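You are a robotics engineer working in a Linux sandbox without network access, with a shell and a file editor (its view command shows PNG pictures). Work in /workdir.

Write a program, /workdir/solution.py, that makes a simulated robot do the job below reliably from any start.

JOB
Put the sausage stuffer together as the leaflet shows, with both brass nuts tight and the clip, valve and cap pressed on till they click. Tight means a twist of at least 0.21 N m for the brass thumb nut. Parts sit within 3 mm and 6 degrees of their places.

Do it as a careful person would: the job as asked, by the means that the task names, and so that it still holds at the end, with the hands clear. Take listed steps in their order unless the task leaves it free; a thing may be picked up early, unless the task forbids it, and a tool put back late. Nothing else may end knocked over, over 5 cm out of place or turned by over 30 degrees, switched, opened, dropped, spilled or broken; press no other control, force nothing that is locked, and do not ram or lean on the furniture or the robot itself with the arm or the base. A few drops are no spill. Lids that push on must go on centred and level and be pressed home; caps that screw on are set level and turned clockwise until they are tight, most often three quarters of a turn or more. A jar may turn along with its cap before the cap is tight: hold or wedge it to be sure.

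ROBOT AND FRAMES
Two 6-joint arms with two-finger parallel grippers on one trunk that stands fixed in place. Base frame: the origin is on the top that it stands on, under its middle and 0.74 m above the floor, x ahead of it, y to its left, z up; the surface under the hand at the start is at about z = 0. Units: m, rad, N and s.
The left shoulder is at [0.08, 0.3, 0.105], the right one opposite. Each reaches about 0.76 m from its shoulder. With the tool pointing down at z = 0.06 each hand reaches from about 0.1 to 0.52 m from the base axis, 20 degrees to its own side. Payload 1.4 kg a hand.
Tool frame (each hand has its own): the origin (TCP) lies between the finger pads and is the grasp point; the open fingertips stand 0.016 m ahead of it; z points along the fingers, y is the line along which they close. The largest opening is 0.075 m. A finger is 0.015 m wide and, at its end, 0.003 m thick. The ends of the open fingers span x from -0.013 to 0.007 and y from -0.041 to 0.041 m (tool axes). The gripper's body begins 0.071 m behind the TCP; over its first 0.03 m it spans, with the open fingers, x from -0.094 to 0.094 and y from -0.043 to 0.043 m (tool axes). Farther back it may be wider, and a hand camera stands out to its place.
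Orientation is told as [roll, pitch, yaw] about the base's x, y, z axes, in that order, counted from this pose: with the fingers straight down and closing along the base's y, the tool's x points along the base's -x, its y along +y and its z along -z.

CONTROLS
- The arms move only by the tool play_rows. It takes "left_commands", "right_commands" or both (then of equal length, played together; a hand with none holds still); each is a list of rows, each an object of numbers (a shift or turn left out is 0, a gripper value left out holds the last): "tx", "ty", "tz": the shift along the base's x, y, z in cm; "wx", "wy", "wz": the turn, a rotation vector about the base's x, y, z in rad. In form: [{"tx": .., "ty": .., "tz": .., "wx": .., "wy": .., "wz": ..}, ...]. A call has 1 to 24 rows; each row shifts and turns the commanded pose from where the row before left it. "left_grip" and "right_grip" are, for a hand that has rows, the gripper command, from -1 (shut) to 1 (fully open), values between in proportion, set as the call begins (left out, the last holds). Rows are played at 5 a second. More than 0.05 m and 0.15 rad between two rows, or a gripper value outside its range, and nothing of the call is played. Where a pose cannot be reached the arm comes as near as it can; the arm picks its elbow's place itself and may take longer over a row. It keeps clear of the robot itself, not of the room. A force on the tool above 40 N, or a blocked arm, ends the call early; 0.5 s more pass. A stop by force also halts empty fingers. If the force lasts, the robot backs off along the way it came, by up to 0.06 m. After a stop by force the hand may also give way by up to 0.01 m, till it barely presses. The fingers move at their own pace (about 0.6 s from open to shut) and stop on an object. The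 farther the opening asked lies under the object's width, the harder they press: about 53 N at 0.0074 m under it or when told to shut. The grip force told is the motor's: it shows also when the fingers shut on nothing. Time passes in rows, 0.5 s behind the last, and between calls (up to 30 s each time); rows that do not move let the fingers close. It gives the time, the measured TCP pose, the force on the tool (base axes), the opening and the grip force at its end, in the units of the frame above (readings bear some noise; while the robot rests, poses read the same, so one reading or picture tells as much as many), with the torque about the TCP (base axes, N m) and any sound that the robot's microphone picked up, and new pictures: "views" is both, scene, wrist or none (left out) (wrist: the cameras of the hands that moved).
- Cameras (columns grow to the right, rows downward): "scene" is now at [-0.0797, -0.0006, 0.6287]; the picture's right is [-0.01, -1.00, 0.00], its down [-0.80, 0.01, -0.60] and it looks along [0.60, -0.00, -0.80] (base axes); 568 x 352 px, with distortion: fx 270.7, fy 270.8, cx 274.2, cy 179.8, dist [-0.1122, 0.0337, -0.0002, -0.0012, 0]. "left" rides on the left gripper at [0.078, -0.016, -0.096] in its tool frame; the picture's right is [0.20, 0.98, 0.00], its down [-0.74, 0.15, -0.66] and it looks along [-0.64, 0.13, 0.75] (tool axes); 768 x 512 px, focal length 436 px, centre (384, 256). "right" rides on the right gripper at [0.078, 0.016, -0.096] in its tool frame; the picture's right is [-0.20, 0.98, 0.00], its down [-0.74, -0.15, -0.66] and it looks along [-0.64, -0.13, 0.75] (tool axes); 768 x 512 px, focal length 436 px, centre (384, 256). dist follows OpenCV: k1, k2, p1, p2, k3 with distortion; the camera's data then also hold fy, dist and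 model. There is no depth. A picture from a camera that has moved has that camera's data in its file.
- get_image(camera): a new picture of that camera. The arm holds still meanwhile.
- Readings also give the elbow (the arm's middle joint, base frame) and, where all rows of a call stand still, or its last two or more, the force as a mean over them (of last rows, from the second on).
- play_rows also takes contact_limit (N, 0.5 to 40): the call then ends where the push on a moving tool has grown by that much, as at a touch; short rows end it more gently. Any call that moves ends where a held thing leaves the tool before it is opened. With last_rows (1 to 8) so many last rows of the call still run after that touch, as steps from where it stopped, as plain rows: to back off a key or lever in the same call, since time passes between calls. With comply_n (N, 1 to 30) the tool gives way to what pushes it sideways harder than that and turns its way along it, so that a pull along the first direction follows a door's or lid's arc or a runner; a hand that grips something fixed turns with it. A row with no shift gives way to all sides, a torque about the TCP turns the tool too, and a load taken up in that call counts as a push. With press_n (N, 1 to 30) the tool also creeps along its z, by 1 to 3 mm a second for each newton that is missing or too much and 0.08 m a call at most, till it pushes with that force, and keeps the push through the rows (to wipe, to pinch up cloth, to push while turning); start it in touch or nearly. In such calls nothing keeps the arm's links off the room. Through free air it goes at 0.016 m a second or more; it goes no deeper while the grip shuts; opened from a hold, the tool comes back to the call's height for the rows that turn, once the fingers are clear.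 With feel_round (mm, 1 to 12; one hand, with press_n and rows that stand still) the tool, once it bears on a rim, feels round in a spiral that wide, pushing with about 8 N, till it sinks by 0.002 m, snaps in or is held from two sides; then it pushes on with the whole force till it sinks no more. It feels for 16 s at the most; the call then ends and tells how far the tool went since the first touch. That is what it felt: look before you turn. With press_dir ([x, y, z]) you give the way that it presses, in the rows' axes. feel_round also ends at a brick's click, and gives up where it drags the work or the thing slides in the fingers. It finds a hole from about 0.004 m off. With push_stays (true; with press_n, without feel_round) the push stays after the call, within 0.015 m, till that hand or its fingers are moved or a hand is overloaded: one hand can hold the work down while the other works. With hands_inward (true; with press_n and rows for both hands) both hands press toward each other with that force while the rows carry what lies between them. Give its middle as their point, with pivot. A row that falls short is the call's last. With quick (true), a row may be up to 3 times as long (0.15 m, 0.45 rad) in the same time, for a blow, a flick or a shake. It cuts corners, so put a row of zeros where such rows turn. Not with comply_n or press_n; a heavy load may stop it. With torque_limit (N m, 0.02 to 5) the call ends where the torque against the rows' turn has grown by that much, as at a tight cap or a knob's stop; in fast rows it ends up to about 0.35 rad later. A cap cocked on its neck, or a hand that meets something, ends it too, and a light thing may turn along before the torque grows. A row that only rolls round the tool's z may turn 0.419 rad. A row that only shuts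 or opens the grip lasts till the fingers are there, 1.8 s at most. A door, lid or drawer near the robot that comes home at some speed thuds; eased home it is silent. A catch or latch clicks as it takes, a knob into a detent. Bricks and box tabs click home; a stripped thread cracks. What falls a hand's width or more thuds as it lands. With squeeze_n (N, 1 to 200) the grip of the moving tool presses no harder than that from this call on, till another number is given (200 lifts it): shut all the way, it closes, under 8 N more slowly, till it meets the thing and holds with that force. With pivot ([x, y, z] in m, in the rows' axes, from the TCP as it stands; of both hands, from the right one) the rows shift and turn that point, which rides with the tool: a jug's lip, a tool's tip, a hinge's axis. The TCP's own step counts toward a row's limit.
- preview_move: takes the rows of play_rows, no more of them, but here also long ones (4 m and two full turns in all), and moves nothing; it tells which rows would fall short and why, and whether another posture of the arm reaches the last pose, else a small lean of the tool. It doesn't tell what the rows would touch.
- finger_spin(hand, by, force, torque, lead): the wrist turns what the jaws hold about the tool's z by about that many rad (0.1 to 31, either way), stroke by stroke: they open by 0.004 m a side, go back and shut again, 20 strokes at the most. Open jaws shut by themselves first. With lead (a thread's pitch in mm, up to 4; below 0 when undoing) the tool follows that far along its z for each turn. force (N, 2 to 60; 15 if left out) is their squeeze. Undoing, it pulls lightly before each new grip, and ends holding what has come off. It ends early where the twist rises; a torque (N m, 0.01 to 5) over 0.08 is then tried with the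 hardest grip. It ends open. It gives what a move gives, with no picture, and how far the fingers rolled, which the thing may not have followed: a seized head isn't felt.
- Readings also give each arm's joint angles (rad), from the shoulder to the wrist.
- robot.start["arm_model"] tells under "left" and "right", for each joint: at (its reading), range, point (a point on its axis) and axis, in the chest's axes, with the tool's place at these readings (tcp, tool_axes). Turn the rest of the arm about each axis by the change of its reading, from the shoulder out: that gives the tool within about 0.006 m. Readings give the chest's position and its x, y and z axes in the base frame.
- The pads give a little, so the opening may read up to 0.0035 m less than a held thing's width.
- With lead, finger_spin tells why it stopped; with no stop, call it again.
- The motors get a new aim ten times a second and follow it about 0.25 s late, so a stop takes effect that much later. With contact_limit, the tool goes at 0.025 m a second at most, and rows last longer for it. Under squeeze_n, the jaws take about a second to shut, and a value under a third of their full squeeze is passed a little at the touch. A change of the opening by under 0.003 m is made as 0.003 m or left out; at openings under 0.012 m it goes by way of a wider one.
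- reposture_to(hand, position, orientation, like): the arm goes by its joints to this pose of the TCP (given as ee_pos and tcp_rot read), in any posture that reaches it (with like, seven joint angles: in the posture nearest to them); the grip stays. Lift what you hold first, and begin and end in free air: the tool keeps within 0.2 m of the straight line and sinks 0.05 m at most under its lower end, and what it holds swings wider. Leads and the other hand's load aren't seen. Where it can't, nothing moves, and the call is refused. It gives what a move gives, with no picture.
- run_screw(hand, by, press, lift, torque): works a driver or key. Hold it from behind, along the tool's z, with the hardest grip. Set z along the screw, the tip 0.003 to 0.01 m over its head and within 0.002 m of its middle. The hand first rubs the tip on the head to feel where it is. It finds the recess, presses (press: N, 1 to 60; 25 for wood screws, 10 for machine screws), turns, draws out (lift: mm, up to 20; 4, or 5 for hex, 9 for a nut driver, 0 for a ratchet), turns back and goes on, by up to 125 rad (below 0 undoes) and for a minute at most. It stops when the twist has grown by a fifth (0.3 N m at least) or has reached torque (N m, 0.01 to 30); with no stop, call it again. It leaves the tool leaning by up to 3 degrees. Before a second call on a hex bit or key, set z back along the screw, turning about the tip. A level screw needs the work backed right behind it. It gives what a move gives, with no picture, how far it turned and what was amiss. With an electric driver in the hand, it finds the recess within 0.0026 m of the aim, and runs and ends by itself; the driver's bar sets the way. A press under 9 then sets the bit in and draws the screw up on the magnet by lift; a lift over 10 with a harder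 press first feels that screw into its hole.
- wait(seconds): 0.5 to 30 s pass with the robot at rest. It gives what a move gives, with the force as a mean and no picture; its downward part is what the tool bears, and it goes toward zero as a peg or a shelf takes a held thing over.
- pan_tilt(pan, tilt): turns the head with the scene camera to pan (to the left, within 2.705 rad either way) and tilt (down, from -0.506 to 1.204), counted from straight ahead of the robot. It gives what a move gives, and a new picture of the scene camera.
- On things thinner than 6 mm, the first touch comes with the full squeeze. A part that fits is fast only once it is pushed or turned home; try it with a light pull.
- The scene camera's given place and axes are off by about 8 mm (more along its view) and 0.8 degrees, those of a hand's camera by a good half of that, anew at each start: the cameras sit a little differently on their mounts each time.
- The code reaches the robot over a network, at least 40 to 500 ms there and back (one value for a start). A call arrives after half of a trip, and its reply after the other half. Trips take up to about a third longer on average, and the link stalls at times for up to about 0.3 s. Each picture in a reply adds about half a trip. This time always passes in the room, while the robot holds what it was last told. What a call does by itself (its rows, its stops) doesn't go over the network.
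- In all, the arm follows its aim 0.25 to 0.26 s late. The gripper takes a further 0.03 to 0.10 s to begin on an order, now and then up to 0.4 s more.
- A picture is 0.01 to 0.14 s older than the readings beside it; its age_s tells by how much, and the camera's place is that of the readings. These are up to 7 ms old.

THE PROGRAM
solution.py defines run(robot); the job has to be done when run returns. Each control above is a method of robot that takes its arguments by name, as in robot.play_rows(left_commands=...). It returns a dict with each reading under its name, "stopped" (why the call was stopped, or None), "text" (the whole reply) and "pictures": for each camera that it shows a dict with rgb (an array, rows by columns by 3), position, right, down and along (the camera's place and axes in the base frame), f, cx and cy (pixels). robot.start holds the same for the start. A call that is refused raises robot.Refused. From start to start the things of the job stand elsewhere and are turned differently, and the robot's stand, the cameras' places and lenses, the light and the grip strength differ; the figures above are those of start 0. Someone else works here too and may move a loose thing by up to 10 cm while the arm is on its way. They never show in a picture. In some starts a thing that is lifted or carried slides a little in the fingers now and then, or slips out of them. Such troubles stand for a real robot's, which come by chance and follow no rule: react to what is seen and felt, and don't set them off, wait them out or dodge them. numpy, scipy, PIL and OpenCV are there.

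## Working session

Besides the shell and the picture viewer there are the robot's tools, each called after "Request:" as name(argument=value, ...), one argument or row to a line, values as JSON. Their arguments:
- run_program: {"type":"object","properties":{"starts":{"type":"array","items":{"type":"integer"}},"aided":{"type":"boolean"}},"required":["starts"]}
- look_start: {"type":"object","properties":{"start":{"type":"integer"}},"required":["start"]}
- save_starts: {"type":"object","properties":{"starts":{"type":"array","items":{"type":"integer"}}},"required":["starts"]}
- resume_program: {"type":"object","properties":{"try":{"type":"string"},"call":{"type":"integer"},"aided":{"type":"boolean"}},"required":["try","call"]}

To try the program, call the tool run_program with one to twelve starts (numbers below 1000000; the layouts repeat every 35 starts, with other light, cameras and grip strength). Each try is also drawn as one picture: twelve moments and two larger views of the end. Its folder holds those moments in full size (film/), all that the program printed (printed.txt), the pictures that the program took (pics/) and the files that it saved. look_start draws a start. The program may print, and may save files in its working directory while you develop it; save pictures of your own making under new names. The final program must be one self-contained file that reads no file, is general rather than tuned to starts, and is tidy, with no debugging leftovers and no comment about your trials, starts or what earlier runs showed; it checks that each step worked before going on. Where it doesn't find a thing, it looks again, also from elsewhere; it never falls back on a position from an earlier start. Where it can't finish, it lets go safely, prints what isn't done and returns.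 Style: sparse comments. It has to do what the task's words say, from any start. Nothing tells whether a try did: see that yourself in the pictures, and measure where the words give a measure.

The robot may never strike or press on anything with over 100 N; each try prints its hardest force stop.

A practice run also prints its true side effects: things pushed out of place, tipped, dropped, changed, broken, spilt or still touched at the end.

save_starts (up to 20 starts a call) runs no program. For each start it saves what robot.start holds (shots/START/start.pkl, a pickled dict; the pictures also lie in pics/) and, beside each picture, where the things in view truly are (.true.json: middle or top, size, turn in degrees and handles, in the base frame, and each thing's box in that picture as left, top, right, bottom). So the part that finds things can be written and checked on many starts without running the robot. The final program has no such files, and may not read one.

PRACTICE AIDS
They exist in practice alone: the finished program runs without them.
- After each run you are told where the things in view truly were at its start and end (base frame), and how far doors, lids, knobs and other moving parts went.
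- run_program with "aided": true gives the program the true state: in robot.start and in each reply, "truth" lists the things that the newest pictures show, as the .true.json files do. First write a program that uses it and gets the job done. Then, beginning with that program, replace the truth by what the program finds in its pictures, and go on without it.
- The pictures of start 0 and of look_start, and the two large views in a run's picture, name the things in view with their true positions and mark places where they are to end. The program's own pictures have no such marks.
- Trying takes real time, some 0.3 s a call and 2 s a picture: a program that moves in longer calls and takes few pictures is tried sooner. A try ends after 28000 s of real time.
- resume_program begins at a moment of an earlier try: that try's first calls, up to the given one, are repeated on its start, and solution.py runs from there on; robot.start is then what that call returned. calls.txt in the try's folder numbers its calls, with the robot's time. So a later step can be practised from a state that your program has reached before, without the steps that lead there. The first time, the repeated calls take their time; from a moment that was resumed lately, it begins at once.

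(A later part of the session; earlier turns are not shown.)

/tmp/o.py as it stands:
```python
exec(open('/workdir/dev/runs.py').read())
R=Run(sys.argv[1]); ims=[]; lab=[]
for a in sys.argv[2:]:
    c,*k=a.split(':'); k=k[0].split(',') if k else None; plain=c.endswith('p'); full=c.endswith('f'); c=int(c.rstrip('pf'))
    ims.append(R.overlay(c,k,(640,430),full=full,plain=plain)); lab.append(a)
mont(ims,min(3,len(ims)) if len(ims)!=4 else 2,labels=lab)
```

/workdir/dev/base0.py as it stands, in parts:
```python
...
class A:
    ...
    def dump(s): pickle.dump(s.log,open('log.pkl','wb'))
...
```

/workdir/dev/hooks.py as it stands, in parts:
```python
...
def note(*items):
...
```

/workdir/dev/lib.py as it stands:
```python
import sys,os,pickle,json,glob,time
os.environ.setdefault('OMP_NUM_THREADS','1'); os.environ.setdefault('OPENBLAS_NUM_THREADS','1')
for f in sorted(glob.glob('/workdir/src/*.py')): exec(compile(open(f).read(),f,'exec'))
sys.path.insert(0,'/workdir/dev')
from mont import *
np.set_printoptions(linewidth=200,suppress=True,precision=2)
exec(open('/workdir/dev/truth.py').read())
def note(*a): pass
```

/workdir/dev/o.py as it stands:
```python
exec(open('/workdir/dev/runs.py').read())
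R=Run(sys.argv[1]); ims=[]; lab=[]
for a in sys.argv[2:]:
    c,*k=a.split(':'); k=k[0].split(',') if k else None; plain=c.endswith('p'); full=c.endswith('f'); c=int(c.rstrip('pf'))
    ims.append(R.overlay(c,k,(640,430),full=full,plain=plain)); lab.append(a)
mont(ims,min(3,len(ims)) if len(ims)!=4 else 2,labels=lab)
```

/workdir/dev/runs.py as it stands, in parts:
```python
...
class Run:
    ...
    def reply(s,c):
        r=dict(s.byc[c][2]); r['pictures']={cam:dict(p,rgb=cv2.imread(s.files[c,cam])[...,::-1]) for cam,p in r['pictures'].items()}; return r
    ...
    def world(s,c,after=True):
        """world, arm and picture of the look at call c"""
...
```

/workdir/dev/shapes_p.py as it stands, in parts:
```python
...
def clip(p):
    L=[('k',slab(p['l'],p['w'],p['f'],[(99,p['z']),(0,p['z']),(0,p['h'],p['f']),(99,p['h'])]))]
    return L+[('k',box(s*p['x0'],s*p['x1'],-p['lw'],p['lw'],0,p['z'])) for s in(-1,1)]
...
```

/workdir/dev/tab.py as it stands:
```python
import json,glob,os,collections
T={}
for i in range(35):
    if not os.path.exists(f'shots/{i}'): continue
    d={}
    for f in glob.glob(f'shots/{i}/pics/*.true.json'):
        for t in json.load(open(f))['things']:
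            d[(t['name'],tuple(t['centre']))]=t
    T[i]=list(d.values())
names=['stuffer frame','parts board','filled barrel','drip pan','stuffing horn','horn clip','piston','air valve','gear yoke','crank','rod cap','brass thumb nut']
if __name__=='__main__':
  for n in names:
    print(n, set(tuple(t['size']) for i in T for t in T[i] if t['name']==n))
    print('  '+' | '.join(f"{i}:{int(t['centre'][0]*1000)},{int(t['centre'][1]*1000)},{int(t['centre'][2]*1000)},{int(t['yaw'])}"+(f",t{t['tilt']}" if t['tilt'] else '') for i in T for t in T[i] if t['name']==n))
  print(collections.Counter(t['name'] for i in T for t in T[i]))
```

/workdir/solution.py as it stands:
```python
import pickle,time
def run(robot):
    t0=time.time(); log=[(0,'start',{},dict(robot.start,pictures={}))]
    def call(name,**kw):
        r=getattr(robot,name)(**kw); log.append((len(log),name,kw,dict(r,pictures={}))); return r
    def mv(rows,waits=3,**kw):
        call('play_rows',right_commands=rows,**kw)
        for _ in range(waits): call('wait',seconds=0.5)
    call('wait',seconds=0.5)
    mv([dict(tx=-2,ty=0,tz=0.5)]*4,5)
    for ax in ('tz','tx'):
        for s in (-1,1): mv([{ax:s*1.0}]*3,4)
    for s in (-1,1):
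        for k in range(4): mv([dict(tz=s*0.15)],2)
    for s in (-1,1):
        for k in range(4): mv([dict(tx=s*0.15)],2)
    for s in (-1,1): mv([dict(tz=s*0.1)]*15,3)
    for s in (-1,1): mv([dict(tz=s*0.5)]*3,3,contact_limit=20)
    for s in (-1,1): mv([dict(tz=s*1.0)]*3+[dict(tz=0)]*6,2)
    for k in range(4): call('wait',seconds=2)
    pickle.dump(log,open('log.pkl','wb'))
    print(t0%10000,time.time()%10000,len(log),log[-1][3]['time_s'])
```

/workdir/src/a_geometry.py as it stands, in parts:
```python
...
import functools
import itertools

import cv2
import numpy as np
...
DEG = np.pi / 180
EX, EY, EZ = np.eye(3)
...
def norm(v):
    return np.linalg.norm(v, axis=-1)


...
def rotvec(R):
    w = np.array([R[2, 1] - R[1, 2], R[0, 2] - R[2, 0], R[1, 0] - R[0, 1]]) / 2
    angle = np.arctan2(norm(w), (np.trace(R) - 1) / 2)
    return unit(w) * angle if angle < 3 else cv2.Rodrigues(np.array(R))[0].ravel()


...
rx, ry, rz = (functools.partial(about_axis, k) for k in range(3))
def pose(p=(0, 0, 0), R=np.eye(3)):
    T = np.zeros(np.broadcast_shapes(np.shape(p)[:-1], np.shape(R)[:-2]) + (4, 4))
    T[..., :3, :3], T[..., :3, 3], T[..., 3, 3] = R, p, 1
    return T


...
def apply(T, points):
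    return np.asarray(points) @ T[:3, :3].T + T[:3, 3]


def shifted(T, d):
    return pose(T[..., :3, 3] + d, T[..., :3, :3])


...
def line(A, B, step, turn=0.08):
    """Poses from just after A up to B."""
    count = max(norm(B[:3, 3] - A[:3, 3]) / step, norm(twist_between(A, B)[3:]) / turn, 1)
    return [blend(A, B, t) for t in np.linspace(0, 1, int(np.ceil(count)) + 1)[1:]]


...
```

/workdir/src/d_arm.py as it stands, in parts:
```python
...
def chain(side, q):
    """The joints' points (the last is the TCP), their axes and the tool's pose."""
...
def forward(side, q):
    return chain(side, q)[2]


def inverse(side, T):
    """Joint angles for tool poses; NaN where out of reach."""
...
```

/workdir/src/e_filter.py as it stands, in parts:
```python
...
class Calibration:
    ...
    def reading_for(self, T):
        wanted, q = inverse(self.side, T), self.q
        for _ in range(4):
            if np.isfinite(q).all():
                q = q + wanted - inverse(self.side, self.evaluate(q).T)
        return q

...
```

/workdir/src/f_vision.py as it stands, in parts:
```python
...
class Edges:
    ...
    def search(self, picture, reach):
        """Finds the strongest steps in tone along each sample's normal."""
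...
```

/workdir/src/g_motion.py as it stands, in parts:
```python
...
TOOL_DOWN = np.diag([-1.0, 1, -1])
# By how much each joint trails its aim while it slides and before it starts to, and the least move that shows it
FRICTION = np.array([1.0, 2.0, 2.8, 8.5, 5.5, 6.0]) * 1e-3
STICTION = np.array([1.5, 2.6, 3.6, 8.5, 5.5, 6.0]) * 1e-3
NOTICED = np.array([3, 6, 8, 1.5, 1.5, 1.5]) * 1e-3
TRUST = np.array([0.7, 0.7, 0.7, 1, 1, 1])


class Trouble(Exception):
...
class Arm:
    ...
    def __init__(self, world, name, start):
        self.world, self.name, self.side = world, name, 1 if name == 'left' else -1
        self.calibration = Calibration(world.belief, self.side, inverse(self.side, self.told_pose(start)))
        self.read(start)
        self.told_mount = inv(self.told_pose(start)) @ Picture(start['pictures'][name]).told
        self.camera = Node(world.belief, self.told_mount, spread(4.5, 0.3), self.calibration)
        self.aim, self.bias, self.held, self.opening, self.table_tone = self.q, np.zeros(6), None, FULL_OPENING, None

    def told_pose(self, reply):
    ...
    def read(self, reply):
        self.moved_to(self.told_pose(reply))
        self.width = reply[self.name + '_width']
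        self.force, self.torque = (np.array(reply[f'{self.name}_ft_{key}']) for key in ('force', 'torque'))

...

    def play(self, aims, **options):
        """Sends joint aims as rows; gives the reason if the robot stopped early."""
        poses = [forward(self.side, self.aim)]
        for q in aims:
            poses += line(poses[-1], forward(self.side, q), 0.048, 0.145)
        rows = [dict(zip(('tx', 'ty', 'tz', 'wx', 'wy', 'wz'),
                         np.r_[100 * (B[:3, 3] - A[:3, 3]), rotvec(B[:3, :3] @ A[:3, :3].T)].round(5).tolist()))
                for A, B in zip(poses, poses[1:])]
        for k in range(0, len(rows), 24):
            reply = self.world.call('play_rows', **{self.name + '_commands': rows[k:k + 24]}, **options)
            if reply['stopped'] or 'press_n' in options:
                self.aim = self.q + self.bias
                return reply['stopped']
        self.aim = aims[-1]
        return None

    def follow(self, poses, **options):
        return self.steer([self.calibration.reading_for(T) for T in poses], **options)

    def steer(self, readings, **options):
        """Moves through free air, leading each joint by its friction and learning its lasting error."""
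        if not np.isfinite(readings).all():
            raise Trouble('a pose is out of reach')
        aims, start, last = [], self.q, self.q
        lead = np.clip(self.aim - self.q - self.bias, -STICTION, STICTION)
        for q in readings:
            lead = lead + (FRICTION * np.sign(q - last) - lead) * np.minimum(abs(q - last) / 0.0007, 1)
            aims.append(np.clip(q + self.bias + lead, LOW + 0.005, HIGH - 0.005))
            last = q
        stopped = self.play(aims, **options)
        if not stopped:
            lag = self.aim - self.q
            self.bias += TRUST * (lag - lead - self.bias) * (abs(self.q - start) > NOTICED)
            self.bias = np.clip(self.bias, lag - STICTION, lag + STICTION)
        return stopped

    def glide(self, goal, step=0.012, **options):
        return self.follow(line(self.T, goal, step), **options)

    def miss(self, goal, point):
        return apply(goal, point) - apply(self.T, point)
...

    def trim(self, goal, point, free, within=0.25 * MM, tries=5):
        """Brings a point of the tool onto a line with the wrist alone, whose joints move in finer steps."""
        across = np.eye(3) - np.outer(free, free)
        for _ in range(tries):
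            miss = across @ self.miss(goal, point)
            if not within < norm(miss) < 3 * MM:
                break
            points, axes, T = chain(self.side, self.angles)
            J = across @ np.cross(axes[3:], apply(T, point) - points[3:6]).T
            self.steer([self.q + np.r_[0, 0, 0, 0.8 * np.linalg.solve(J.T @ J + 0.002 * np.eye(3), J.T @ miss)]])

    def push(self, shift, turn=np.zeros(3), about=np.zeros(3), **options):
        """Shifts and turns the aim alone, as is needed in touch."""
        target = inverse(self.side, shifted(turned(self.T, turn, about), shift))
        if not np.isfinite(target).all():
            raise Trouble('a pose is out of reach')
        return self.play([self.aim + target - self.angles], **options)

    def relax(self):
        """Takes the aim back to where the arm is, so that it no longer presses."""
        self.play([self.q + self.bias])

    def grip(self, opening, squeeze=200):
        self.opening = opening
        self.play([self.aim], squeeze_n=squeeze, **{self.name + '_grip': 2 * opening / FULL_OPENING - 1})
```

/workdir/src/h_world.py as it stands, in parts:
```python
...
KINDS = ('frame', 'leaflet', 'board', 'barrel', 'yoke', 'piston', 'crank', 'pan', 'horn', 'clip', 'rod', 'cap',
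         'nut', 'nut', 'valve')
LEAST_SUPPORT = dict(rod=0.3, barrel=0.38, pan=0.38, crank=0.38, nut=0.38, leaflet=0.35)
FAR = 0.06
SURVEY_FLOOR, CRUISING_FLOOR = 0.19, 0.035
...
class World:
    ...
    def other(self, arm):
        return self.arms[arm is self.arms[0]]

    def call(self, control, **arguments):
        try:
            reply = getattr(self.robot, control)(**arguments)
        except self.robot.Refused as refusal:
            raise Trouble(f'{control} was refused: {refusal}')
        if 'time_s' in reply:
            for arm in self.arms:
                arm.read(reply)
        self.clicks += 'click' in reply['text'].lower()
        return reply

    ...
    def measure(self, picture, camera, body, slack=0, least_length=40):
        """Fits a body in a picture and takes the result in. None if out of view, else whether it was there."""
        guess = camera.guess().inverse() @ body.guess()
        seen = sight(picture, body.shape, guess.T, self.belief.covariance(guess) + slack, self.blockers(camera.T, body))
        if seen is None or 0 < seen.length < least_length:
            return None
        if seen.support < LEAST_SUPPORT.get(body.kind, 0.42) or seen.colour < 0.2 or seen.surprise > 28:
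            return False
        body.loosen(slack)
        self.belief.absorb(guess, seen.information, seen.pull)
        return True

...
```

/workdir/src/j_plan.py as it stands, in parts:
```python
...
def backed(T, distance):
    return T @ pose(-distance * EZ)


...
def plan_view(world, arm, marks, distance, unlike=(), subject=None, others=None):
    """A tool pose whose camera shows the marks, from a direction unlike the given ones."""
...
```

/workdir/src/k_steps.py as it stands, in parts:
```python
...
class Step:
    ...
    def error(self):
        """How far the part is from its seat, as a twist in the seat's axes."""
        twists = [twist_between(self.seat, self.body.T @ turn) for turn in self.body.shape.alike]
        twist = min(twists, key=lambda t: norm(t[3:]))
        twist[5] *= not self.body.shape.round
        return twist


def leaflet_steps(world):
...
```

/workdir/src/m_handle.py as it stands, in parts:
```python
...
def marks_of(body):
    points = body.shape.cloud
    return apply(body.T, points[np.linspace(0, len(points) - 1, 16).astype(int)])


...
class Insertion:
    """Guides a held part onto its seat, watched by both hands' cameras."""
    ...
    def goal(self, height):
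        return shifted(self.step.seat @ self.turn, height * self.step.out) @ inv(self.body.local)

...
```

```bash
cd /workdir && cat src/a_geometry.py > /tmp/lib0.py && sed -n '1,/^def gravity_torques/p' src/d_arm.py | head -n -1 >> /tmp/lib0.py && cat >> /tmp/lib0.py <<'EOF'
import pickle,time
TOOL_DOWN=np.diag([-1.0,1,-1])
np.set_printoptions(linewidth=220,suppress=True,precision=1)
class X:
    def __init__(s,robot,n='right'):
        s.robot,s.n,s.side=robot,n,1 if n=='left' else -1; s.r=robot.start; s.C=s.T; s.log=[]; s.out=open('log.txt','w')
    @property
    def T(s):
        a,b,c=s.r[s.n+'_tcp_rot']; return pose(s.r[s.n+'_ee_pos'],rz(c)@ry(b)@rx(a)@TOOL_DOWN)
    @property
    def q(s): return inverse(s.side,s.T)
    def call(s,name,tag='',**kw):
        s.r=getattr(s.robot,name)(**kw)
        odd=[t for t in s.r['text'].splitlines() if not t.startswith(('left','right','time_s','chest','head'))]
        s.log.append((tag,name,kw,dict(s.r,pictures={}),s.C.copy()))
        F=s.r.get(s.n+'_mean force') or s.r[s.n+'_ft_force']
        print('%6.1f'%s.r['time_s'],tag,'pos',s.T[:3,3]*1e3,'C-T',(s.C-s.T)[:3,3]*1e3,'lag',(inverse(s.side,s.C)-s.q)*1e3,'F',np.array(F),' / '.join(odd)[:400],file=s.out)
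        return s.r
    def go(s,poses,tag='',**kw):
        rows=[]
        for B in poses:
            A=s.C; rows.append(dict(zip(('tx','ty','tz','wx','wy','wz'),np.r_[100*(B[:3,3]-A[:3,3]),rotvec(B[:3,:3]@A[:3,:3].T)].round(5).tolist()))); s.C=B
        return s.call('play_rows',tag,**{s.n+'_commands':rows},**kw)
    def to(s,B,step=0.01,still=2,tag='',**kw): return s.go(line(s.C,B,step)+[B]*still,tag,**kw)
    def end(s): pickle.dump(s.log,open('log.pkl','wb')); s.out.close()
EOF
cat > /tmp/exp2.py <<'EOF'
def run(robot):
    x=X(robot)
    try: body(x)
    except Exception as e:
        import traceback; print(traceback.format_exc()[-600:])
    x.end()
def body(x):
    KP=np.array([80,80,80,20,10,10.])
    for pitch,roll in((25,0),(10,25)):
        H=pose((0.41,-0.36,0.05),rx(roll*DEG)@ry(-pitch*DEG)@TOOL_DOWN)
        x.to(H,0.02,tag='hover',right_grip=-1)
        x.go([shifted(H,-k*0.002*EZ) for k in range(1,25)],'touch',contact_limit=6)
        z=x.T[2,3]; x.C=shifted(H,(z-H[2,3])*EZ)
        x.go([x.C]*3,'still')
        B=x.C; x.to(shifted(B,0.02*EZ),0.003,tag='up'); x.to(shifted(B,0.003*EZ),0.002,tag='down')
        x.to(shifted(B,-0.001*EZ),0.001,tag='down')
        q0=inverse(x.side,x.C); pts,ax,T=chain(x.side,q0)
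        J=np.cross(ax,T[:3,3]-pts[:6])
        for F in((0,0,-8),(0,0,-16),(0,0,-24),(4,0,-24),(-4,0,-24),(0,4,-24),(0,-4,-24),(0,0,-12),(0,0,0)):
            x.to(forward(x.side,q0+J@F/KP),0.004,3,'F %s'%(F,))
        x.to(shifted(B,0.02*EZ),0.004,tag='up'); x.to(shifted(B,0.003*EZ),0.002,tag='down')
        x.go([x.C]*10,'press',press_n=20,press_dir=[0,0,-1])
        x.go([x.C]*3,'still')
        x.to(shifted(x.C,0.04*EZ),0.004,tag='up'); x.to(shifted(x.C,-0.01*EZ),0.002,tag='down')
        G=shifted(x.T,0.005*EZ); R=G[:3,:3]@TOOL_DOWN.T
        rpy=[float(np.arctan2(R[2,1],R[2,2])),float(-np.arcsin(R[2,0])),float(np.arctan2(R[1,0],R[0,0]))]
        x.C=G
        x.call('reposture_to','repost',hand='right',position=G[:3,3].tolist(),orientation=rpy,like=x.r['right_joint angles'])
        x.go([x.C]*3,'still'); x.to(shifted(x.C,0.01*EZ),0.002,tag='up'); x.to(shifted(x.C,-0.01*EZ),0.002,tag='down')
    x.to(shifted(x.C,0.06*EZ),0.02)
EOF
cat /tmp/lib0.py /tmp/exp2.py > solution.py
```

```text
(no output)
```

Request:
run_program(
  starts=[12],
)

```text
start 12: the program ran to its end; ended at 127 s after 51 calls; force stops 3, the hardest at 46 N; side effects: none; picture: runs/015_start12/film.png
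truly, at the start (base frame, m): stuffer frame middle [0.345, 0.057, 0.086], turned -89.0 degrees; drip pan middle [0.388, 0.44, 0.007], turned -89.0 degrees; filled barrel middle [0.425, 0.221, 0.048], turned -92.0 degrees; stuffing horn middle [0.271, 0.289, 0.012], turned -89.0 degrees; piston middle [0.481, 0.39, 0.018], turned -8.0 degrees; gear yoke middle [0.286, -0.17, 0.023], turned -19.0 degrees; toothed rod middle [0.444, -0.099, 0.075], turned -83.0 degrees; crank middle [0.207, -0.305, 0.01], turned 164.0 degrees; horn clip middle [0.315, 0.374, 0.009], turned 25.0 degrees; air valve middle [0.377, -0.269, 0.007], turned -173.0 degrees; brass thumb nut middle [0.322, -0.311, 0.009], turned 77.0 degrees; brass thumb nut middle [0.451, -0.192, 0.019], turned -19.0 degrees; rod cap middle [0.491, -0.253, 0.021], turned 58.0 degrees; parts board middle [0.457, -0.203, 0.017], turned -83.0 degrees; drying arm middle [0.398, -0.497, 0.019], turned -90.0 degrees; drying arm middle [0.438, -0.497, 0.019], turned -90.0 degrees
truly, at the end (base frame, m): stuffer frame middle [0.345, 0.057, 0.086], turned -89.0 degrees; drip pan middle [0.388, 0.44, 0.007], turned -89.0 degrees; filled barrel middle [0.425, 0.221, 0.048], turned -92.0 degrees; stuffing horn middle [0.271, 0.289, 0.012], turned -89.0 degrees; piston middle [0.481, 0.39, 0.018], turned -8.0 degrees; gear yoke middle [0.286, -0.17, 0.023], turned -19.0 degrees; toothed rod middle [0.444, -0.098, 0.075], turned -83.0 degrees; crank middle [0.207, -0.305, 0.01], turned 164.0 degrees; horn clip middle [0.315, 0.374, 0.009], turned 25.0 degrees; air valve middle [0.377, -0.269, 0.007], turned -173.0 degrees; brass thumb nut middle [0.322, -0.311, 0.009], turned 77.0 degrees; brass thumb nut middle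 [0.451, -0.191, 0.019], turned -19.0 degrees; rod cap middle [0.492, -0.252, 0.021], turned 58.0 degrees; drying arm middle [0.438, -0.497, 0.019], turned -90.0 degrees; drying arm middle [0.478, -0.497, 0.019], turned -90.0 degrees; parts board middle [0.458, -0.202, 0.017], turned -83.0 degrees
```

```bash
cd /workdir && cut -c1-260 runs/015*/log.txt
```

```text
   2.3 hover pos [ 406.9 -360.3   49.2] C-T [3.1 0.3 0.8] lag [ -1.5  -0.4   0.4 -12.9 -10.6  -8.6] F [ 4.5 -0.4  0.5] 
   7.1 touch pos [ 407.3 -360.6   15.4] C-T [  2.7   0.6 -13.4] lag [  0.3  29.3  26.  -61.4  -7.7  -7.4] F [3.5 0.5 4.1] stopped in row 21 (right hand): the force on the tool changed by as much as was asked; the commanded pose now lies on the row's line, as f
   8.4 still pos [ 407.5 -360.3   15.4] C-T [ 2.5  0.3 -0. ] lag [-0.5  3.8 -2.8 -7.2 -7.3 -6.3] F [-0.5  0.3  2.8] 
  11.0 up pos [ 410.9 -360.1   33.1] C-T [-0.9  0.1  2.3] lag [-3.6 -5.1 -4.3 11.6 -9.4 -8. ] F [ 0.3  0.2 -3.1] 
  13.9 down pos [ 408.2 -360.3   18.5] C-T [ 1.8  0.3 -0.1] lag [-0.9  1.6  0.3 -8.1 -7.4 -6.7] F [-0.7  0.5  2. ] 
  15.8 down pos [ 408.1 -359.9   15.3] C-T [ 1.9 -0.1 -0.9] lag [ -2.1   3.6   1.4 -11.2  -7.9  -7.8] F [-0.3 -0.2  2.6] 
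  18.6 F (0, 0, -8) pos [ 404.  -359.6    7.9] C-T [-13.2   2.5 -13.4] lag [-0.  23.8 18.2 18.6 -1.9 -6.3] F [-7.4  1.3 29.2] 
  19.9 F (0, 0, -16) pos [ 407.3 -360.9   13.5] C-T [-37.   7. -37.] lag [ 1.7 71.7 48.6 49.1  2.3 -4.5] F [-6.1  1.4 17.7] stops so far: 1, the hardest at 46 N / stopped in row 4 (right hand): the force on the tool passed its limit at 46 N (the readings are f
  22.6 F (0, 0, -24) pos [ 403.  -359.4    6.8] C-T [-54.1   8.8 -46.1] lag [ -0.6 102.8  52.1  92.9   5.1  -6.1] F [-3.8 -0.1 32.3] stops so far: 1, the hardest at 46 N
  25.0 F (4, 0, -24) pos [ 404.5 -359.     7.5] C-T [-36.6   7.7 -41.6] lag [-0.3 89.8 50.4 32.7 -8.1 -7.1] F [-10.1  -0.9  33.1] stops so far: 1, the hardest at 46 N
  28.3 F (-4, 0, -24) pos [ 400.4 -360.4    5.7] C-T [-70.5  10.6 -49. ] lag [ -1.6 109.   64.  136.7  11.5  -7.4] F [-4.6  1.1 34.5] stops so far: 1, the hardest at 46 N
  31.0 F (0, 4, -24) pos [ 402.8 -357.1    6.4] C-T [-54.8  23.7 -45.9] lag [  8.2 100.4  59.2  94.8 -66.    8.6] F [-8.4 -5.1 34.9] stops so far: 1, the hardest at 46 N
  34.2 F (0, -4, -24) pos [ 402.4 -363.3    6.8] C-T [-53.2  -4.5 -45.1] lag [ -4.   99.4  52.7  79.8  77.1 -21.5] F [-3.5  5.8 34.8] stops so far: 1, the hardest at 46 N
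  37.7 F (0, 0, -12) pos [ 408.2 -361.1   14.8] C-T [-27.5   5.6 -29.6] lag [ 2.4 56.1 37.9 35.1  1.2 -5.9] F [-5.4  0.9  7.8] stops so far: 1, the hardest at 46 N
  41.3 F (0, 0, 0) pos [ 440.  -366.3   41.6] C-T [-30.    6.3 -27.2] lag [ 0.6 29.  39.6 65.  -4.5 -7.1] F [-0.9  0.2 -2.2] stops so far: 1, the hardest at 46 N
  43.6 up pos [ 444.2 -367.1   62.8] C-T [-34.2   7.1 -27.4] lag [ 0.3 18.4 45.7 83.9 -5.2 -7.2] F [-0.1 -0.1 -3.1] stops so far: 1, the hardest at 46 N
  46.5 down pos [ 441.3 -366.3   48.3] C-T [-31.3   6.3 -29.9] lag [ 0.2 30.6 47.  61.1 -3.8 -6.3] F [ 0.2 -0.1  2.3] stops so far: 1, the hardest at 46 N
  49.2 press pos [ 438.7 -365.4   11. ] C-T [-28.7   5.4   7.4] lag [ -1.  -27.7 -43.9 203.3  -4.7  -8.3] F [-5.1  0.6 12. ] stops so far: 1, the hardest at 46 N
  50.5 still pos [ 438.7 -365.8   11.3] C-T [-28.7   5.8   7.1] lag [  0.1 -27.4 -43.  201.9  -4.   -7.3] F [-13.6   1.8  22.6] stops so far: 1, the hardest at 46 N
  53.6 up pos [ 444.4 -367.3   43.7] C-T [-34.4   7.3  14.7] lag [  1.7 -37.7 -66.6 251.9  -2.5  -6. ] F [ 0.4  0.1 -3.3] stops so far: 1, the hardest at 46 N
  56.0 down pos [ 441.4 -366.1   36. ] C-T [-31.4   6.1  12.4] lag [  0.1 -32.  -61.2 232.6  -2.7  -6.5] F [-0.2 -0.7  2.4] stops so far: 1, the hardest at 46 N
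  56.9 repost pos [ 442.9 -366.8   39.9] C-T [-1.5  0.7  1.1] lag [ 0.3 -3.2 -3.6 13.1 -1.8 -0.4] F [ 1.5 -0.5 -3.9] stops so far: 1, the hardest at 46 N
  58.2 still pos [ 442.3 -366.5   39.8] C-T [-0.9  0.4  1.2] lag [-0.  -3.1 -2.8  9.2 -1.5 -0.4] F [ 0.1 -0.4 -3.5] stops so far: 1, the hardest at 46 N
  60.5 up pos [ 442.3 -366.8   48.8] C-T [-0.9  0.7  2.2] lag [ 0.9 -4.5 -5.4 13.1 -1.   0.4] F [ 0.1 -0.2 -3.2] stops so far: 1, the hardest at 46 N
  62.8 down pos [ 440.1 -366.1   41.8] C-T [ 1.3  0.  -0.8] lag [ -0.6   2.    3.3 -11.   -3.4  -1.6] F [ 0.  -0.3  2.3] stops so far: 1, the hardest at 46 N
  65.5 hover pos [ 410.9 -361.7   50. ] C-T [-0.9  1.7  0. ] lag [ -0.6  -1.3   5.    0.6 -11.1  -5.3] F [-4.7  2.7 -0.8] stops so far: 1, the hardest at 46 N
  70.4 touch pos [ 408.6 -359.6   16.4] C-T [  1.4  -0.4 -14.4] lag [ -0.7  21.2  28.1 -54.5  -3.4  -5. ] F [ 5.3 -2.7  2.5] stops so far: 1, the hardest at 46 N / stopped in row 21 (right hand): the force on the tool changed by as much as was asked; the comma
  71.7 still pos [ 408.6 -359.6   16.4] C-T [ 1.4 -0.4 -0. ] lag [-0.7  0.5 -1.  -4.6 -3.4 -5. ] F [ 4.6 -2.8  3.3] stops so far: 1, the hardest at 46 N
  74.2 up pos [ 410.7 -359.8   33.6] C-T [-0.7 -0.2  2.8] lag [-1.2 -6.6 -1.7  7.4 -1.1 -4.3] F [ 0.5 -0.3 -2.8] stops so far: 1, the hardest at 46 N
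  77.2 down pos [ 409.6 -359.3   21.3] C-T [ 0.4 -0.7 -1.9] lag [-2.2  4.3  1.9 -5.9 -3.1 -5.7] F [-0.6 -0.4  2.2] stops so far: 1, the hardest at 46 N
  79.1 down pos [ 409.3 -359.3   17.3] C-T [ 0.7 -0.7 -1.9] lag [-1.3  3.7  2.1 -7.6 -1.4 -4.4] F [-0.2 -0.2  2. ] stops so far: 1, the hardest at 46 N
  81.6 F (0, 0, -8) pos [ 406.3 -359.3   11.8] C-T [ -5.   -6.5 -14.8] lag [  4.6  19.   20.3 -26.9  55.9 -18.5] F [ 0.5 -5.4 25.7] stops so far: 1, the hardest at 46 N
  83.5 F (0, 0, -16) pos [ 408.4 -359.3   14.5] C-T [-16.7 -12.2 -35.1] lag [ 10.9  58.6  38.  -34.  124.6 -36.4] F [-1.2 -3.4 14.9] stops so far: 2, the hardest at 46 N / stopped in row 6 (right hand): the force on the tool passed its limit at 43 N (the readi
  86.0 F (0, 0, -24) pos [ 404.7 -358.8    7.9] C-T [-23.5 -18.2 -45.2] lag [ 17.2  75.4  48.3 -46.4 184.5 -48.6] F [ 1.5 -8.9 31.4] stops so far: 2, the hardest at 46 N
  88.3 F (4, 0, -24) pos [ 406.  -359.     9.2] C-T [ -8.3 -19.3 -44.3] lag [ 19.3  67.9  44.  -97.5 163.7 -49.5] F [-2.  -9.6 28.9] stops so far: 2, the hardest at 46 N
  91.0 F (-4, 0, -24) pos [ 407.8 -359.3   14.3] C-T [-43.  -16.3 -52.8] lag [ 19.2  96.8  63.    2.3 219.6 -53.9] F [  8.4 -11.6  37. ] stops so far: 3, the hardest at 46 N / stopped in row 11 (right hand): the force on the tool passed its limit at 40 N (the 
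  93.6 F (0, 4, -24) pos [ 409.3 -356.6   14.6] C-T [-28.9  -3.4 -49.5] lag [ 29.5  94.4  56.  -23.4 136.  -44.7] F [ -4.8 -15.4  20.5] stops so far: 3, the hardest at 46 N
  96.7 F (0, -4, -24) pos [ 408.6 -363.8   14.8] C-T [-26.9 -30.4 -53.8] lag [ 15.9  81.2  59.2 -68.8 256.4 -72.9] F [ 1.3 -0.7  9.5] stops so far: 3, the hardest at 46 N
 100.2 F (0, 0, -12) pos [ 432.6 -353.6   31.3] C-T [-36.  -15.1 -43.2] lag [ 12.9  58.8  53.9  25.9 189.7 -60.6] F [ 3.2 -2.4 -1.4] stops so far: 3, the hardest at 46 N
 103.1 F (0, 0, 0) pos [ 445.6 -344.5   58.3] C-T [-35.6 -15.5 -42.9] lag [  7.9  51.8  46.8  55.5 181.  -87.7] F [ 4.4 -2.8 -0.1] stops so far: 3, the hardest at 46 N
 105.5 up pos [ 448.4 -344.9   78.6] C-T [-38.4 -15.1 -42.2] lag [  6.8  42.7  56.3  67.4 181.8 -89.7] F [ 0.2 -0.7 -2.7] stops so far: 3, the hardest at 46 N
 108.4 down pos [ 447.2 -344.5   65.3] C-T [-37.2 -15.5 -45.9] lag [  7.5  54.8  53.6  55.3 182.9 -90.9] F [-0.3  0.   2. ] stops so far: 3, the hardest at 46 N
 111.1 press pos [ 447.7 -338.5   21.7] C-T [-37.7 -21.5  -2.3] lag [  16.2   -5.   -66.   233.1  245.5 -110.2] F [-1.3 -1.8  6.5] stops so far: 3, the hardest at 46 N
 112.4 still pos [ 448.1 -338.1   21.6] C-T [-38.1 -21.9  -2.2] lag [  16.2   -6.1  -66.4  235.6  249.8 -109.6] F [-3.4 -6.  16.8] stops so far: 3, the hardest at 46 N
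 115.5 up pos [ 448.8 -341.8   45.6] C-T [-38.8 -18.2  13.8] lag [   9.   -13.7 -100.   279.5  206.3 -104.5] F [ 0.2 -0.4 -3.3] stops so far: 3, the hardest at 46 N
 117.9 down pos [ 447.1 -341.6   40.2] C-T [-37.1 -18.4   9.2] lag [  10.2   -7.8  -90.9  261.3  207.2 -102.7] F [-0.1 -0.3  2.6] stops so far: 3, the hardest at 46 N
 118.8 repost pos [ 448.3 -341.9   42.9] C-T [-1.2  0.3  2.3] lag [-0.5 -5.1 -1.7  9.7 -0.4  0.3] F [-1.   0.7 -3. ] stops so far: 3, the hardest at 46 N
 120.1 still pos [ 447.8 -341.7   43.1] C-T [-0.7  0.1  2.1] lag [-0.1 -5.4 -0.9  6.2  1.   0.1] F [-0.3  0.1 -2.8] stops so far: 3, the hardest at 46 N
 122.5 up pos [ 447.6 -341.8   53.5] C-T [-0.5  0.2  1.7] lag [ 0.2 -5.8  1.4  2.   0.7  0.5] F [ 0.6 -0.2 -3.2] stops so far: 3, the hardest at 46 N
 124.8 down pos [ 446.1 -341.1   46.9] C-T [ 1.  -0.5 -1.7] lag [-0.2  2.7  2.8 -9.7  0.3  0.1] F [-0.2 -0.2  2.1] stops so far: 3, the hardest at 46 N
 126.6  pos [ 448.2 -342.4  102.8] C-T [-1.1  0.8  2.4] lag [ 1.3 -6.2 -0.9  6.7  1.   0.5] F [ 0.7  0.  -2.1] stops so far: 3, the hardest at 46 N
```

```bash
cd /workdir
python3 - <<'EOF'
import re
p='/workdir/src/g_motion.py'; s=open(p).read()
s=s.replace('''# By how much each joint trails its aim while it slides and before it starts to, and the least move that shows it
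FRICTION = np.array([1.0, 2.0, 2.8, 8.5, 5.5, 6.0]) * 1e-3
STICTION = np.array([1.5, 2.6, 3.6, 8.5, 5.5, 6.0]) * 1e-3
NOTICED = np.array([3, 6, 8, 1.5, 1.5, 1.5]) * 1e-3
TRUST = np.array([0.7, 0.7, 0.7, 1, 1, 1])
''','''# By how much each joint trails its aim, how much that varies, and how far a load pulls it off (rad)
FRICTION = np.array([1.0, 2.0, 3.0, 8.5, 5.5, 7.0]) * 1e-3
SCATTER = np.array([1.0, 2.5, 3.0, 3.5, 2.5, 3.0]) * 1e-3
DROOP = np.array([1, 6, 10, 30, 20, 10]) * 1e-3
''')
s=s.replace('''        self.aim, self.bias, self.held, self.opening, self.table_tone = self.q, np.zeros(6), None, FULL_OPENING, None
''','''        self.aim, self.bias, self.doubt = self.q, np.zeros(6), SCATTER ** 2
        self.held, self.opening, self.table_tone = None, FULL_OPENING, None
''')
s=s.replace('''        self.width = reply[self.name + '_width']
''','''        self.width, self.joints = reply[self.name + '_width'], reply[self.name + '_joint angles']
''')
a=s.index('    def play(self'); b=s.index('    def glide(')
s=s[:a]+'''    def play(self, aims, **options):
        """Sends joint aims as rows; gives the reason if the robot stopped early."""
        poses = [forward(self.side, self.aim)]
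        for q in aims:
            poses += line(poses[-1], forward(self.side, q), 0.048, 0.145)
        rows = [dict(zip(('tx', 'ty', 'tz', 'wx', 'wy', 'wz'),
                         np.r_[100 * (B[:3, 3] - A[:3, 3]), rotvec(B[:3, :3] @ A[:3, :3].T)].round(5).tolist()))
                for A, B in zip(poses, poses[1:])]
        for k in range(0, len(rows), 24):
            stopped = self.world.call('play_rows', **{self.name + '_commands': rows[k:k + 24]}, **options)['stopped']
            if stopped or 'press_n' in options:
                self.relax()
                return stopped
        self.aim = aims[-1]
        return None

    def relax(self):
        """Puts the aim, which a stop or a press leaves unknown, where the arm is."""
        self.aim = np.clip(self.q + self.bias, LOW + 0.005, HIGH - 0.005)
        T = forward(self.side, self.aim)
        R = T[:3, :3] @ TOOL_DOWN
        angles = np.arctan2(R[2, 1], R[2, 2]), -np.arcsin(R[2, 0]), np.arctan2(R[1, 0], R[0, 0])
        try:
            self.world.call('reposture_to', hand=self.name, position=T[:3, 3].tolist(),
                            orientation=np.array(angles).tolist(), like=self.joints)
        except Trouble as trouble:
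            note('RELAX', trouble)
            self.doubt = self.doubt + DROOP ** 2

    def follow(self, poses, **options):
        return self.steer([self.calibration.reading_for(T) for T in poses], **options)

    def steer(self, readings, rest=2, **options):
        """Moves through free air, leading each joint by its friction and learning its lasting error."""
        if not np.isfinite(readings).all():
            raise Trouble('a pose is out of reach')
        aims, start, last = [], self.q, self.q
        lead = np.clip(self.aim - self.q - self.bias, -FRICTION, FRICTION)
        for q in readings:
            lead = lead + (FRICTION * np.sign(q - last) - lead) * np.minimum(abs(q - last) / 0.001, 1)
            aims.append(np.clip(q + self.bias + lead, LOW + 0.005, HIGH - 0.005))
            last = q
        stopped = self.play(aims + aims[-1:] * rest, **options)
        if not stopped:
            self.doubt = self.doubt + (0.35 * SCATTER) ** 2 + (DROOP * min(norm(self.q - start), 0.5)) ** 2
            gain = self.doubt / (self.doubt + SCATTER ** 2 + FRICTION ** 2 * (abs(self.q - start) < SCATTER))
            self.bias += gain * (self.aim - self.q - lead - self.bias)
            self.doubt *= 1 - gain
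        return stopped

'''+s[b:]
a=s.index('    def trim('); b=s.index('    def push(')
s=s[:a]+s[b:]
a=s.index('    def relax(self):\n        """Takes'); b=s.index('    def grip(')
s=s[:a]+s[b:]
open(p,'w').write(s)
p='/workdir/src/h_world.py'; s=open(p).read()
s=s.replace("""        self.clicks += 'click' in reply['text'].lower()
""","""        self.clicks += bool(re.search('heard:.*(click|snap)', reply['text']))
""")
s=s.replace("or seen.colour < 0.2 or","or seen.colour < LEAST_COLOUR.get(body.kind, 0.2) or")
s=s.replace("FAR = 0.06","LEAST_COLOUR = dict(rod=0, barrel=0.05, pan=0, crank=0.1)\nFAR = 0.06")
open(p,'w').write(s)
p='/workdir/src/a_geometry.py'; s=open(p).read()
s=s.replace("import itertools\n","import itertools\nimport re\n")
open(p,'w').write(s)
EOF
cat > /tmp/t.py <<'EOF'
exec(open('/workdir/dev/runs.py').read())
R=Run('013')
print([ (c,l[1],[KINDS[i] for i in l[2]]) for c,l in R.looks.items()][:60])
w,arm,pic=R.world(44)
step=leaflet_steps(w)[0]; ins=Insertion(w,arm,step)
mouth = apply(step.seat, step.nose) + step.entry * step.out
marks = np.r_[marks_of(step.body)[::2], mouth + 0.012 * ALL_ROUND[::3, 0]]
way=[arm.T, ins.goal(0), backed(ins.goal(0), 0.04)]
o=w.other(arm)
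print(w.floor, plan_view(w,o,marks,0.17,unlike=[mouth - arm.camera.T[:3, 3]],subject=step.body,others=way))
print(plan_view(w,o,marks,0.25,unlike=[mouth - arm.camera.T[:3, 3]],subject=step.body,others=way))
print(plan_view(w,o,marks,0.35,unlike=[mouth - arm.camera.T[:3, 3]],subject=step.body,others=way))
EOF
python3 /tmp/t.py
```

```text
[(4, 'left', []), (6, 'left', []), (8, 'left', []), (10, 'left', []), (12, 'left', []), (14, 'left', []), (17, 'right', []), (19, 'right', []), (22, 'right', []), (24, 'right', []), (27, 'right', []), (29, 'right', []), (34, 'right', ['pan']), (36, 'right', ['pan']), (42, 'right', ['pan']), (44, 'right', ['pan']), (49, 'right', ['pan', 'frame']), (53, 'right', ['pan', 'frame']), (56, 'right', ['pan', 'frame']), (58, 'right', ['pan', 'frame']), (62, 'right', ['pan', 'frame']), (67, 'left', ['barrel']), (71, 'left', ['barrel']), (78, 'left', ['barrel']), (81, 'left', ['barrel']), (83, 'left', ['barrel', 'frame']), (90, 'left', ['barrel', 'frame']), (94, 'left', ['barrel', 'frame']), (96, 'left', ['barrel', 'frame']), (100, 'left', ['barrel', 'frame']), (103, 'left', ['horn']), (108, 'left', ['horn']), (117, 'left', ['horn']), (120, 'left', ['horn']), (122, 'left', ['horn', 'barrel']), (129, 'left', ['horn', 'barrel']), (138, 'left', ['horn', 'barrel']), (145, 'left', ['horn', 'barrel']), (150, 'left', ['horn', 'barrel']), (152, 'left', ['horn', 'barrel']), (156, 'left', ['horn', 'barrel']), (159, 'left', ['clip']), (164, 'left', ['clip']), (174, 'left', ['clip']), (177, 'left', ['clip']), (179, 'left', ['clip', 'barrel']), (183, 'left', ['clip', 'barrel']), (186, 'left', ['clip', 'barrel']), (188, 'left', ['clip', 'barrel']), (192, 'left', ['clip', 'barrel']), (196, 'left', ['piston']), (200, 'left', ['piston']), (207, 'left', ['piston']),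 (210, 'left', ['piston']), (215, 'left', ['piston', 'barrel']), (222, 'left', ['piston', 'barrel']), (230, 'left', ['piston', 'barrel']), (232, 'left', ['piston', 'barrel']), (236, 'left', ['piston', 'barrel']), (241, 'right', ['valve'])]
0.035 None
[[-0.94 -0.25  0.22  0.22]
 [-0.32  0.54 -0.78  0.18]
 [ 0.07 -0.8  -0.59  0.16]
 [ 0.    0.    0.    1.  ]]
[[ 0.53  0.68  0.5   0.32]
 [ 0.83 -0.29 -0.48  0.2 ]
 [-0.18  0.67 -0.72  0.22]
 [ 0.    0.    0.    1.  ]]
```

```bash
cd /workdir && python3 dev/o.py 013 34p 36p 42p 56p:pan 62p:pan 62:pan && cat dev/ba.py dev/fit_parts.py | cut -c1-220
```

```text
exec(open('/workdir/dev/eng.py').read())
import base0
def mount(h): return pose(base0.CAMP[h],base0.camR(h))
def jac(e,pic,T):
    p=apply(T,e.points); g=e.gradient(pic,p); go=g@T[:3,:3]
    return p,go,np.c_[go,np.cross(e.points,go)]
def ba(fn,P,free,views,sched=((8,4),(6,3),(4,2),(3,1.2),(3,.8),(3,.7)),psig=3.,say=True,only=None):
    # views: dict(pic,T,blockers,kw,sig(6),T0)
    P=dict(P); Pi=dict(P); n=len(free)
    for v in views: v.setdefault('T0',v['T'].copy())
    for reach,sc in sched:
        cache={}
        def meshes(kw):
            key=str(kw)
            if key not in cache:
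                m=Mesh(fn(P,**kw)); cache[key]=(m,[(Mesh(fn({**P,k:P[k]+.02},**kw)).ends-m.ends)/.02 for k in free])
            return cache[key]
        for v in views:
            m,D=meshes(v.get('kw',{})); e=v['e']=Edges(v['pic'],m,v['T'],v.get('blockers',[]),spacing=3); v['m']=m
            if len(e.t)<5: v['e']=None; continue
            if only: e.weight=e.weight*only(e,m)
            e.search(v['pic'],reach); t=e.t[:,None]
            v['D']=np.array([d[e.index,0]*(1-t)+d[e.index,1]*t for d in D]).reshape(n,len(t),3)
        for it in range(4):
            H=np.eye(n)/psig**2; b=np.array([Pi[k]-P[k] for k in free])/psig**2; S=[]
            G={}
            for v in views:
                e=v['e']
                if e is None: continue
                p,go,J=jac(e,v['pic'],v['T']); r,w=e.residuals(v['pic'],p,sc); w=w*e.weight
                Jp=np.einsum('knj,nj->nk',v['D'],go); v['q']=(w.sum()/max(e.weight.sum(),1e-9)); w=w*v.get('w',1)
                key=v.get('group',id(v))
                if key not in G:
                    d0=inv(v['T'])@v['T0']; d0=np.r_[d0[:3,3],rotvec(d0[:3,:3])]; L=np.diag(1/np.array(v.get('sig',[.03]*3+[.15]*3))**2)
                    G[key]=[[],L,L@d0,np.zeros((6,n))]
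                g=G[key]; g[0].append(v); g[1]=g[1]+J.T@(J*w[:,None]); g[2]=g[2]+J.T@(w*r); g[3]=g[3]+J.T@(Jp*w[:,None])
                H+=Jp.T@(Jp*w[:,None]); b+=Jp.T@(w*r)
            for vs,A,g,C in G.values():
                A=np.linalg.inv(A); H-=C.T@A@C; b-=C.T@A@g; S.append((vs,A,g,C))
            dp=np.linalg.solve(H,b) if n else np.zeros(0)
            for k,d in zip(free,dp): P[k]+=d
            for vs,A,g,C in S:
              for v in vs:
                v['T']=v['T']@nudge(A@(g-C@dp)); v['cov']=A; v['e'].points=v['e'].points+np.einsum('knj,k->nj',v['D'],dp)
    if say:
        sd=np.sqrt(np.diag(np.linalg.inv(H))) if n else []
        print(' '.join(f'{k}={P[k]:.2f}'+(f'(±{s:.1f})' if s>.15 else '') for k,s in zip(free,sd)))
        print('q',' '.join('%d'%(100*v.get('q',0)) for v in views))
    return P
def store(n,P):
    f='/workdir/dev/params.json'; A=json.load(open(f)) if os.path.exists(f) else {}
    A[n]={k:round(float(v),3) for k,v in P.items()}; json.dump(A,open(f,'w'))
def par(n):
    f='/workdir/dev/params.json'; A=json.load(open(f)) if os.path.exists(f) else {}
    return {**P0[n],**A.get(n,{})}
def steps(pic):
    gx,gy=(cv2.Sobel(pic.tones,-1,*d,ksize=3)/8 for d in((1,0),(0,1))); out=[]
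    for a in np.arange(8)*np.pi/8:
        s=gx*np.float32(np.cos(a))+gy*np.float32(np.sin(a)); t=gy*np.float32(np.cos(a))-gx*np.float32(np.sin(a))
        g=np.maximum((s*s).sum(2)-2*(t*t).sum(2),0); out.append(g/(g+3*.025**2))
    return out
def coarse(pic,m,T,blockers,reach=70,rolls=(-.1,-.05,0,.05,.1),step=3,scales=(1,)):
    if not hasattr(pic,'maps'): pic.maps=np.array([np.pad(cv2.GaussianBlur(cv2.dilate(g,np.ones((3,3))),(0,0),1.5),150) for g in steps(pic)])
    e=Edges(pic,m,T,blockers,spacing=8)
    if len(e.t)<5: return T,0
    k=np.random.default_rng(0).choice(len(e.t),300,p=e.weight/e.weight.sum())
    c=e.pixels[k].mean(0); best=(-1,)
    for a in rolls:
      for sc in scales:
        u=np.round((e.pixels[k]-c)@rz(a)[:2,:2].T*sc+c).astype(int)+150; b=np.round((np.arctan2(e.normal[k,1],e.normal[k,0])+a)/np.pi*8).astype(int)%8
        u=np.clip(u,reach,np.array(pic.maps.shape[:0:-1])-reach-1)
        S=sum(pic.maps[bb,y-reach:y+reach+1:step,x-reach:x+reach+1:step] for bb,(x,y) in zip(b,u))/300
        i,j=np.unravel_index(S.argmax(),S.shape)
        if S.max()>best[0]: best=(S.max(),a,np.array([j,i])*step-reach,sc)
    d0=unit(pic.rays(c)); T=T.copy(); cc=apply(T,e.points[k].mean(0)); T[:3,3]+=cc*(1/best[3]-1)
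    return pose(R=rot(swing(d0,unit(pic.rays(c+best[2]))))@rot(d0*best[1]))@T,best[0]
def fit_mount(pic,h,w=75.):
    P=par('fingers'); m=Mesh(fingers(P,w)); T0=inv(mount(h)); best=(0,)
    for dz in np.arange(-.012,.0121,.002):
        T1=shifted(T0,[0,0,dz]); T,s=coarse(pic,m,T1,[],reach=44,rolls=(0,),step=2)
        if s>best[0]: best=(s,pose(T[:3,3],T1[:3,:3]))
    v=dict(pic=pic,T=best[1],T0=T0,sig=[.004]*3+[.006]*3,kw=dict(w=w))
    ba(fingers,P,[],[v],sched=((10,6),(6,3),(4,2),(3,1),(3,.7)),only=lambda e,m:e.contour&(e.points[:,2]>-.045),say=False)
    return inv(v['T']),v['q']
def handmesh(w): return Mesh(fingers(par('fingers'),w)+[('k',box(-70,10,-62,62,-75,-52))])
def runviews(run,start):
    s=pickle.load(open(f'/workdir/shots/{start}/start.pkl','rb'))
    M={h:fit_mount(Picture(s['pictures'][h]),h)[0] for h in('left','right')}; out=[]; hm=handmesh(75)
    for k,(n,kw,r) in enumerate(pickle.load(open(f'/workdir/runs/{run}/log.pkl','rb'))):
        if n=='get_image' or kw.get('views')=='wrist':
            h=kw.get('camera') or ('left' if 'left_commands' in kw else 'right')
            pic=Picture(r['pictures'][h]); tool=pic.told@inv(mount(h))
            out.append(dict(k=k+1,run=run,pic=pic,h=h,tool=tool,M=M[h],cam=tool@M[h],blockers=[(hm,inv(M[h]))],truth=r.get('truth')))
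    return out
exec(open('dev/ba.py').read())
NAME=dict(yoke='gear yoke',crank='crank',cap='rod cap',nut='brass thumb nut',pan='drip pan',piston='piston',horn='stuffing horn',clip='horn clip',barrel='filled barrel',valve='air valve',rod='toothed rod',board='parts bo
FIX=dict(yoke=['px'],crank=['hx'],cap=['r'],nut=['h','r'],pan=['l','ch','ci'],piston=['r'],horn=['l'],clip=['x1'],barrel=['r','h'],valve=['r'],rod=['hr'],board=['h'])
import tab
def truthpose(n,m,t):
    R=rz(t['yaw']*DEG)
    if n=='horn': R=R@rx(7*DEG)
    return pose(t['centre'],R)@pose(-m.centre)
if __name__=='__main__':
  R={0:runviews('005_start0',0),9:runviews('006_start9',9)}
  I={0:pickle.load(open('runs/005_start0/idx.pkl','rb')),9:pickle.load(open('runs/006_start9/idx.pkl','rb'))}
  ims=[]
  for n in sys.argv[1:]:
    fn=globals()[n]; P=par(n); m=Mesh(fn(P)); V=[]
    for st in R:
        ks=[i[1] for i in I[st] if i[0] in(NAME[n],n) or (n=='board' and i[0] in('rod','toothed rod'))]
        t=[t for t in tab.T[st] if t['name']==NAME[n]]; t=max(t,key=lambda t:t['centre'][0])
        for v in R[st]:
            if v['k'] not in ks: continue
            best=(0,)
            Ws=[truthpose(n,m,t)]
            if n=='valve': Ws=[pose(t['centre'],rz(t['yaw']*DEG+a)@rx(np.pi/2))@pose(-m.centre) for a in np.arange(4)*np.pi/2]
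            for W in Ws:
                T,s=coarse(v['pic'],m,inv(v['cam'])@W,v['blockers'],reach=50,rolls=(-.05,0,.05),scales=(.95,1,1.05),step=2)
                if s>best[0]: best=(s,T)
            del v['pic'].maps
            V.append({**v,'T':best[1],'sig':[.01]*3+[.03]*3})
    ba(fn,P,[],V,sched=((12,6),(8,4),(6,3)),say=False); print(n)
    P=ba(fn,P,[k for k in P if k not in FIX[n]],V,sched=((10,5),(8,4),(6,3),(6,2),(4,1.5),(3,1.2),(3,.8),(3,.7)),psig=1.)
    store(n,P); V.sort(key=lambda v:-v['q'])
    ims+=[draw(v['pic'],[(v['m'],v['T'])],v['blockers'],size=(450,340)) for v in (V[0],V[len(V)//2])]
  mont(ims,4)
```

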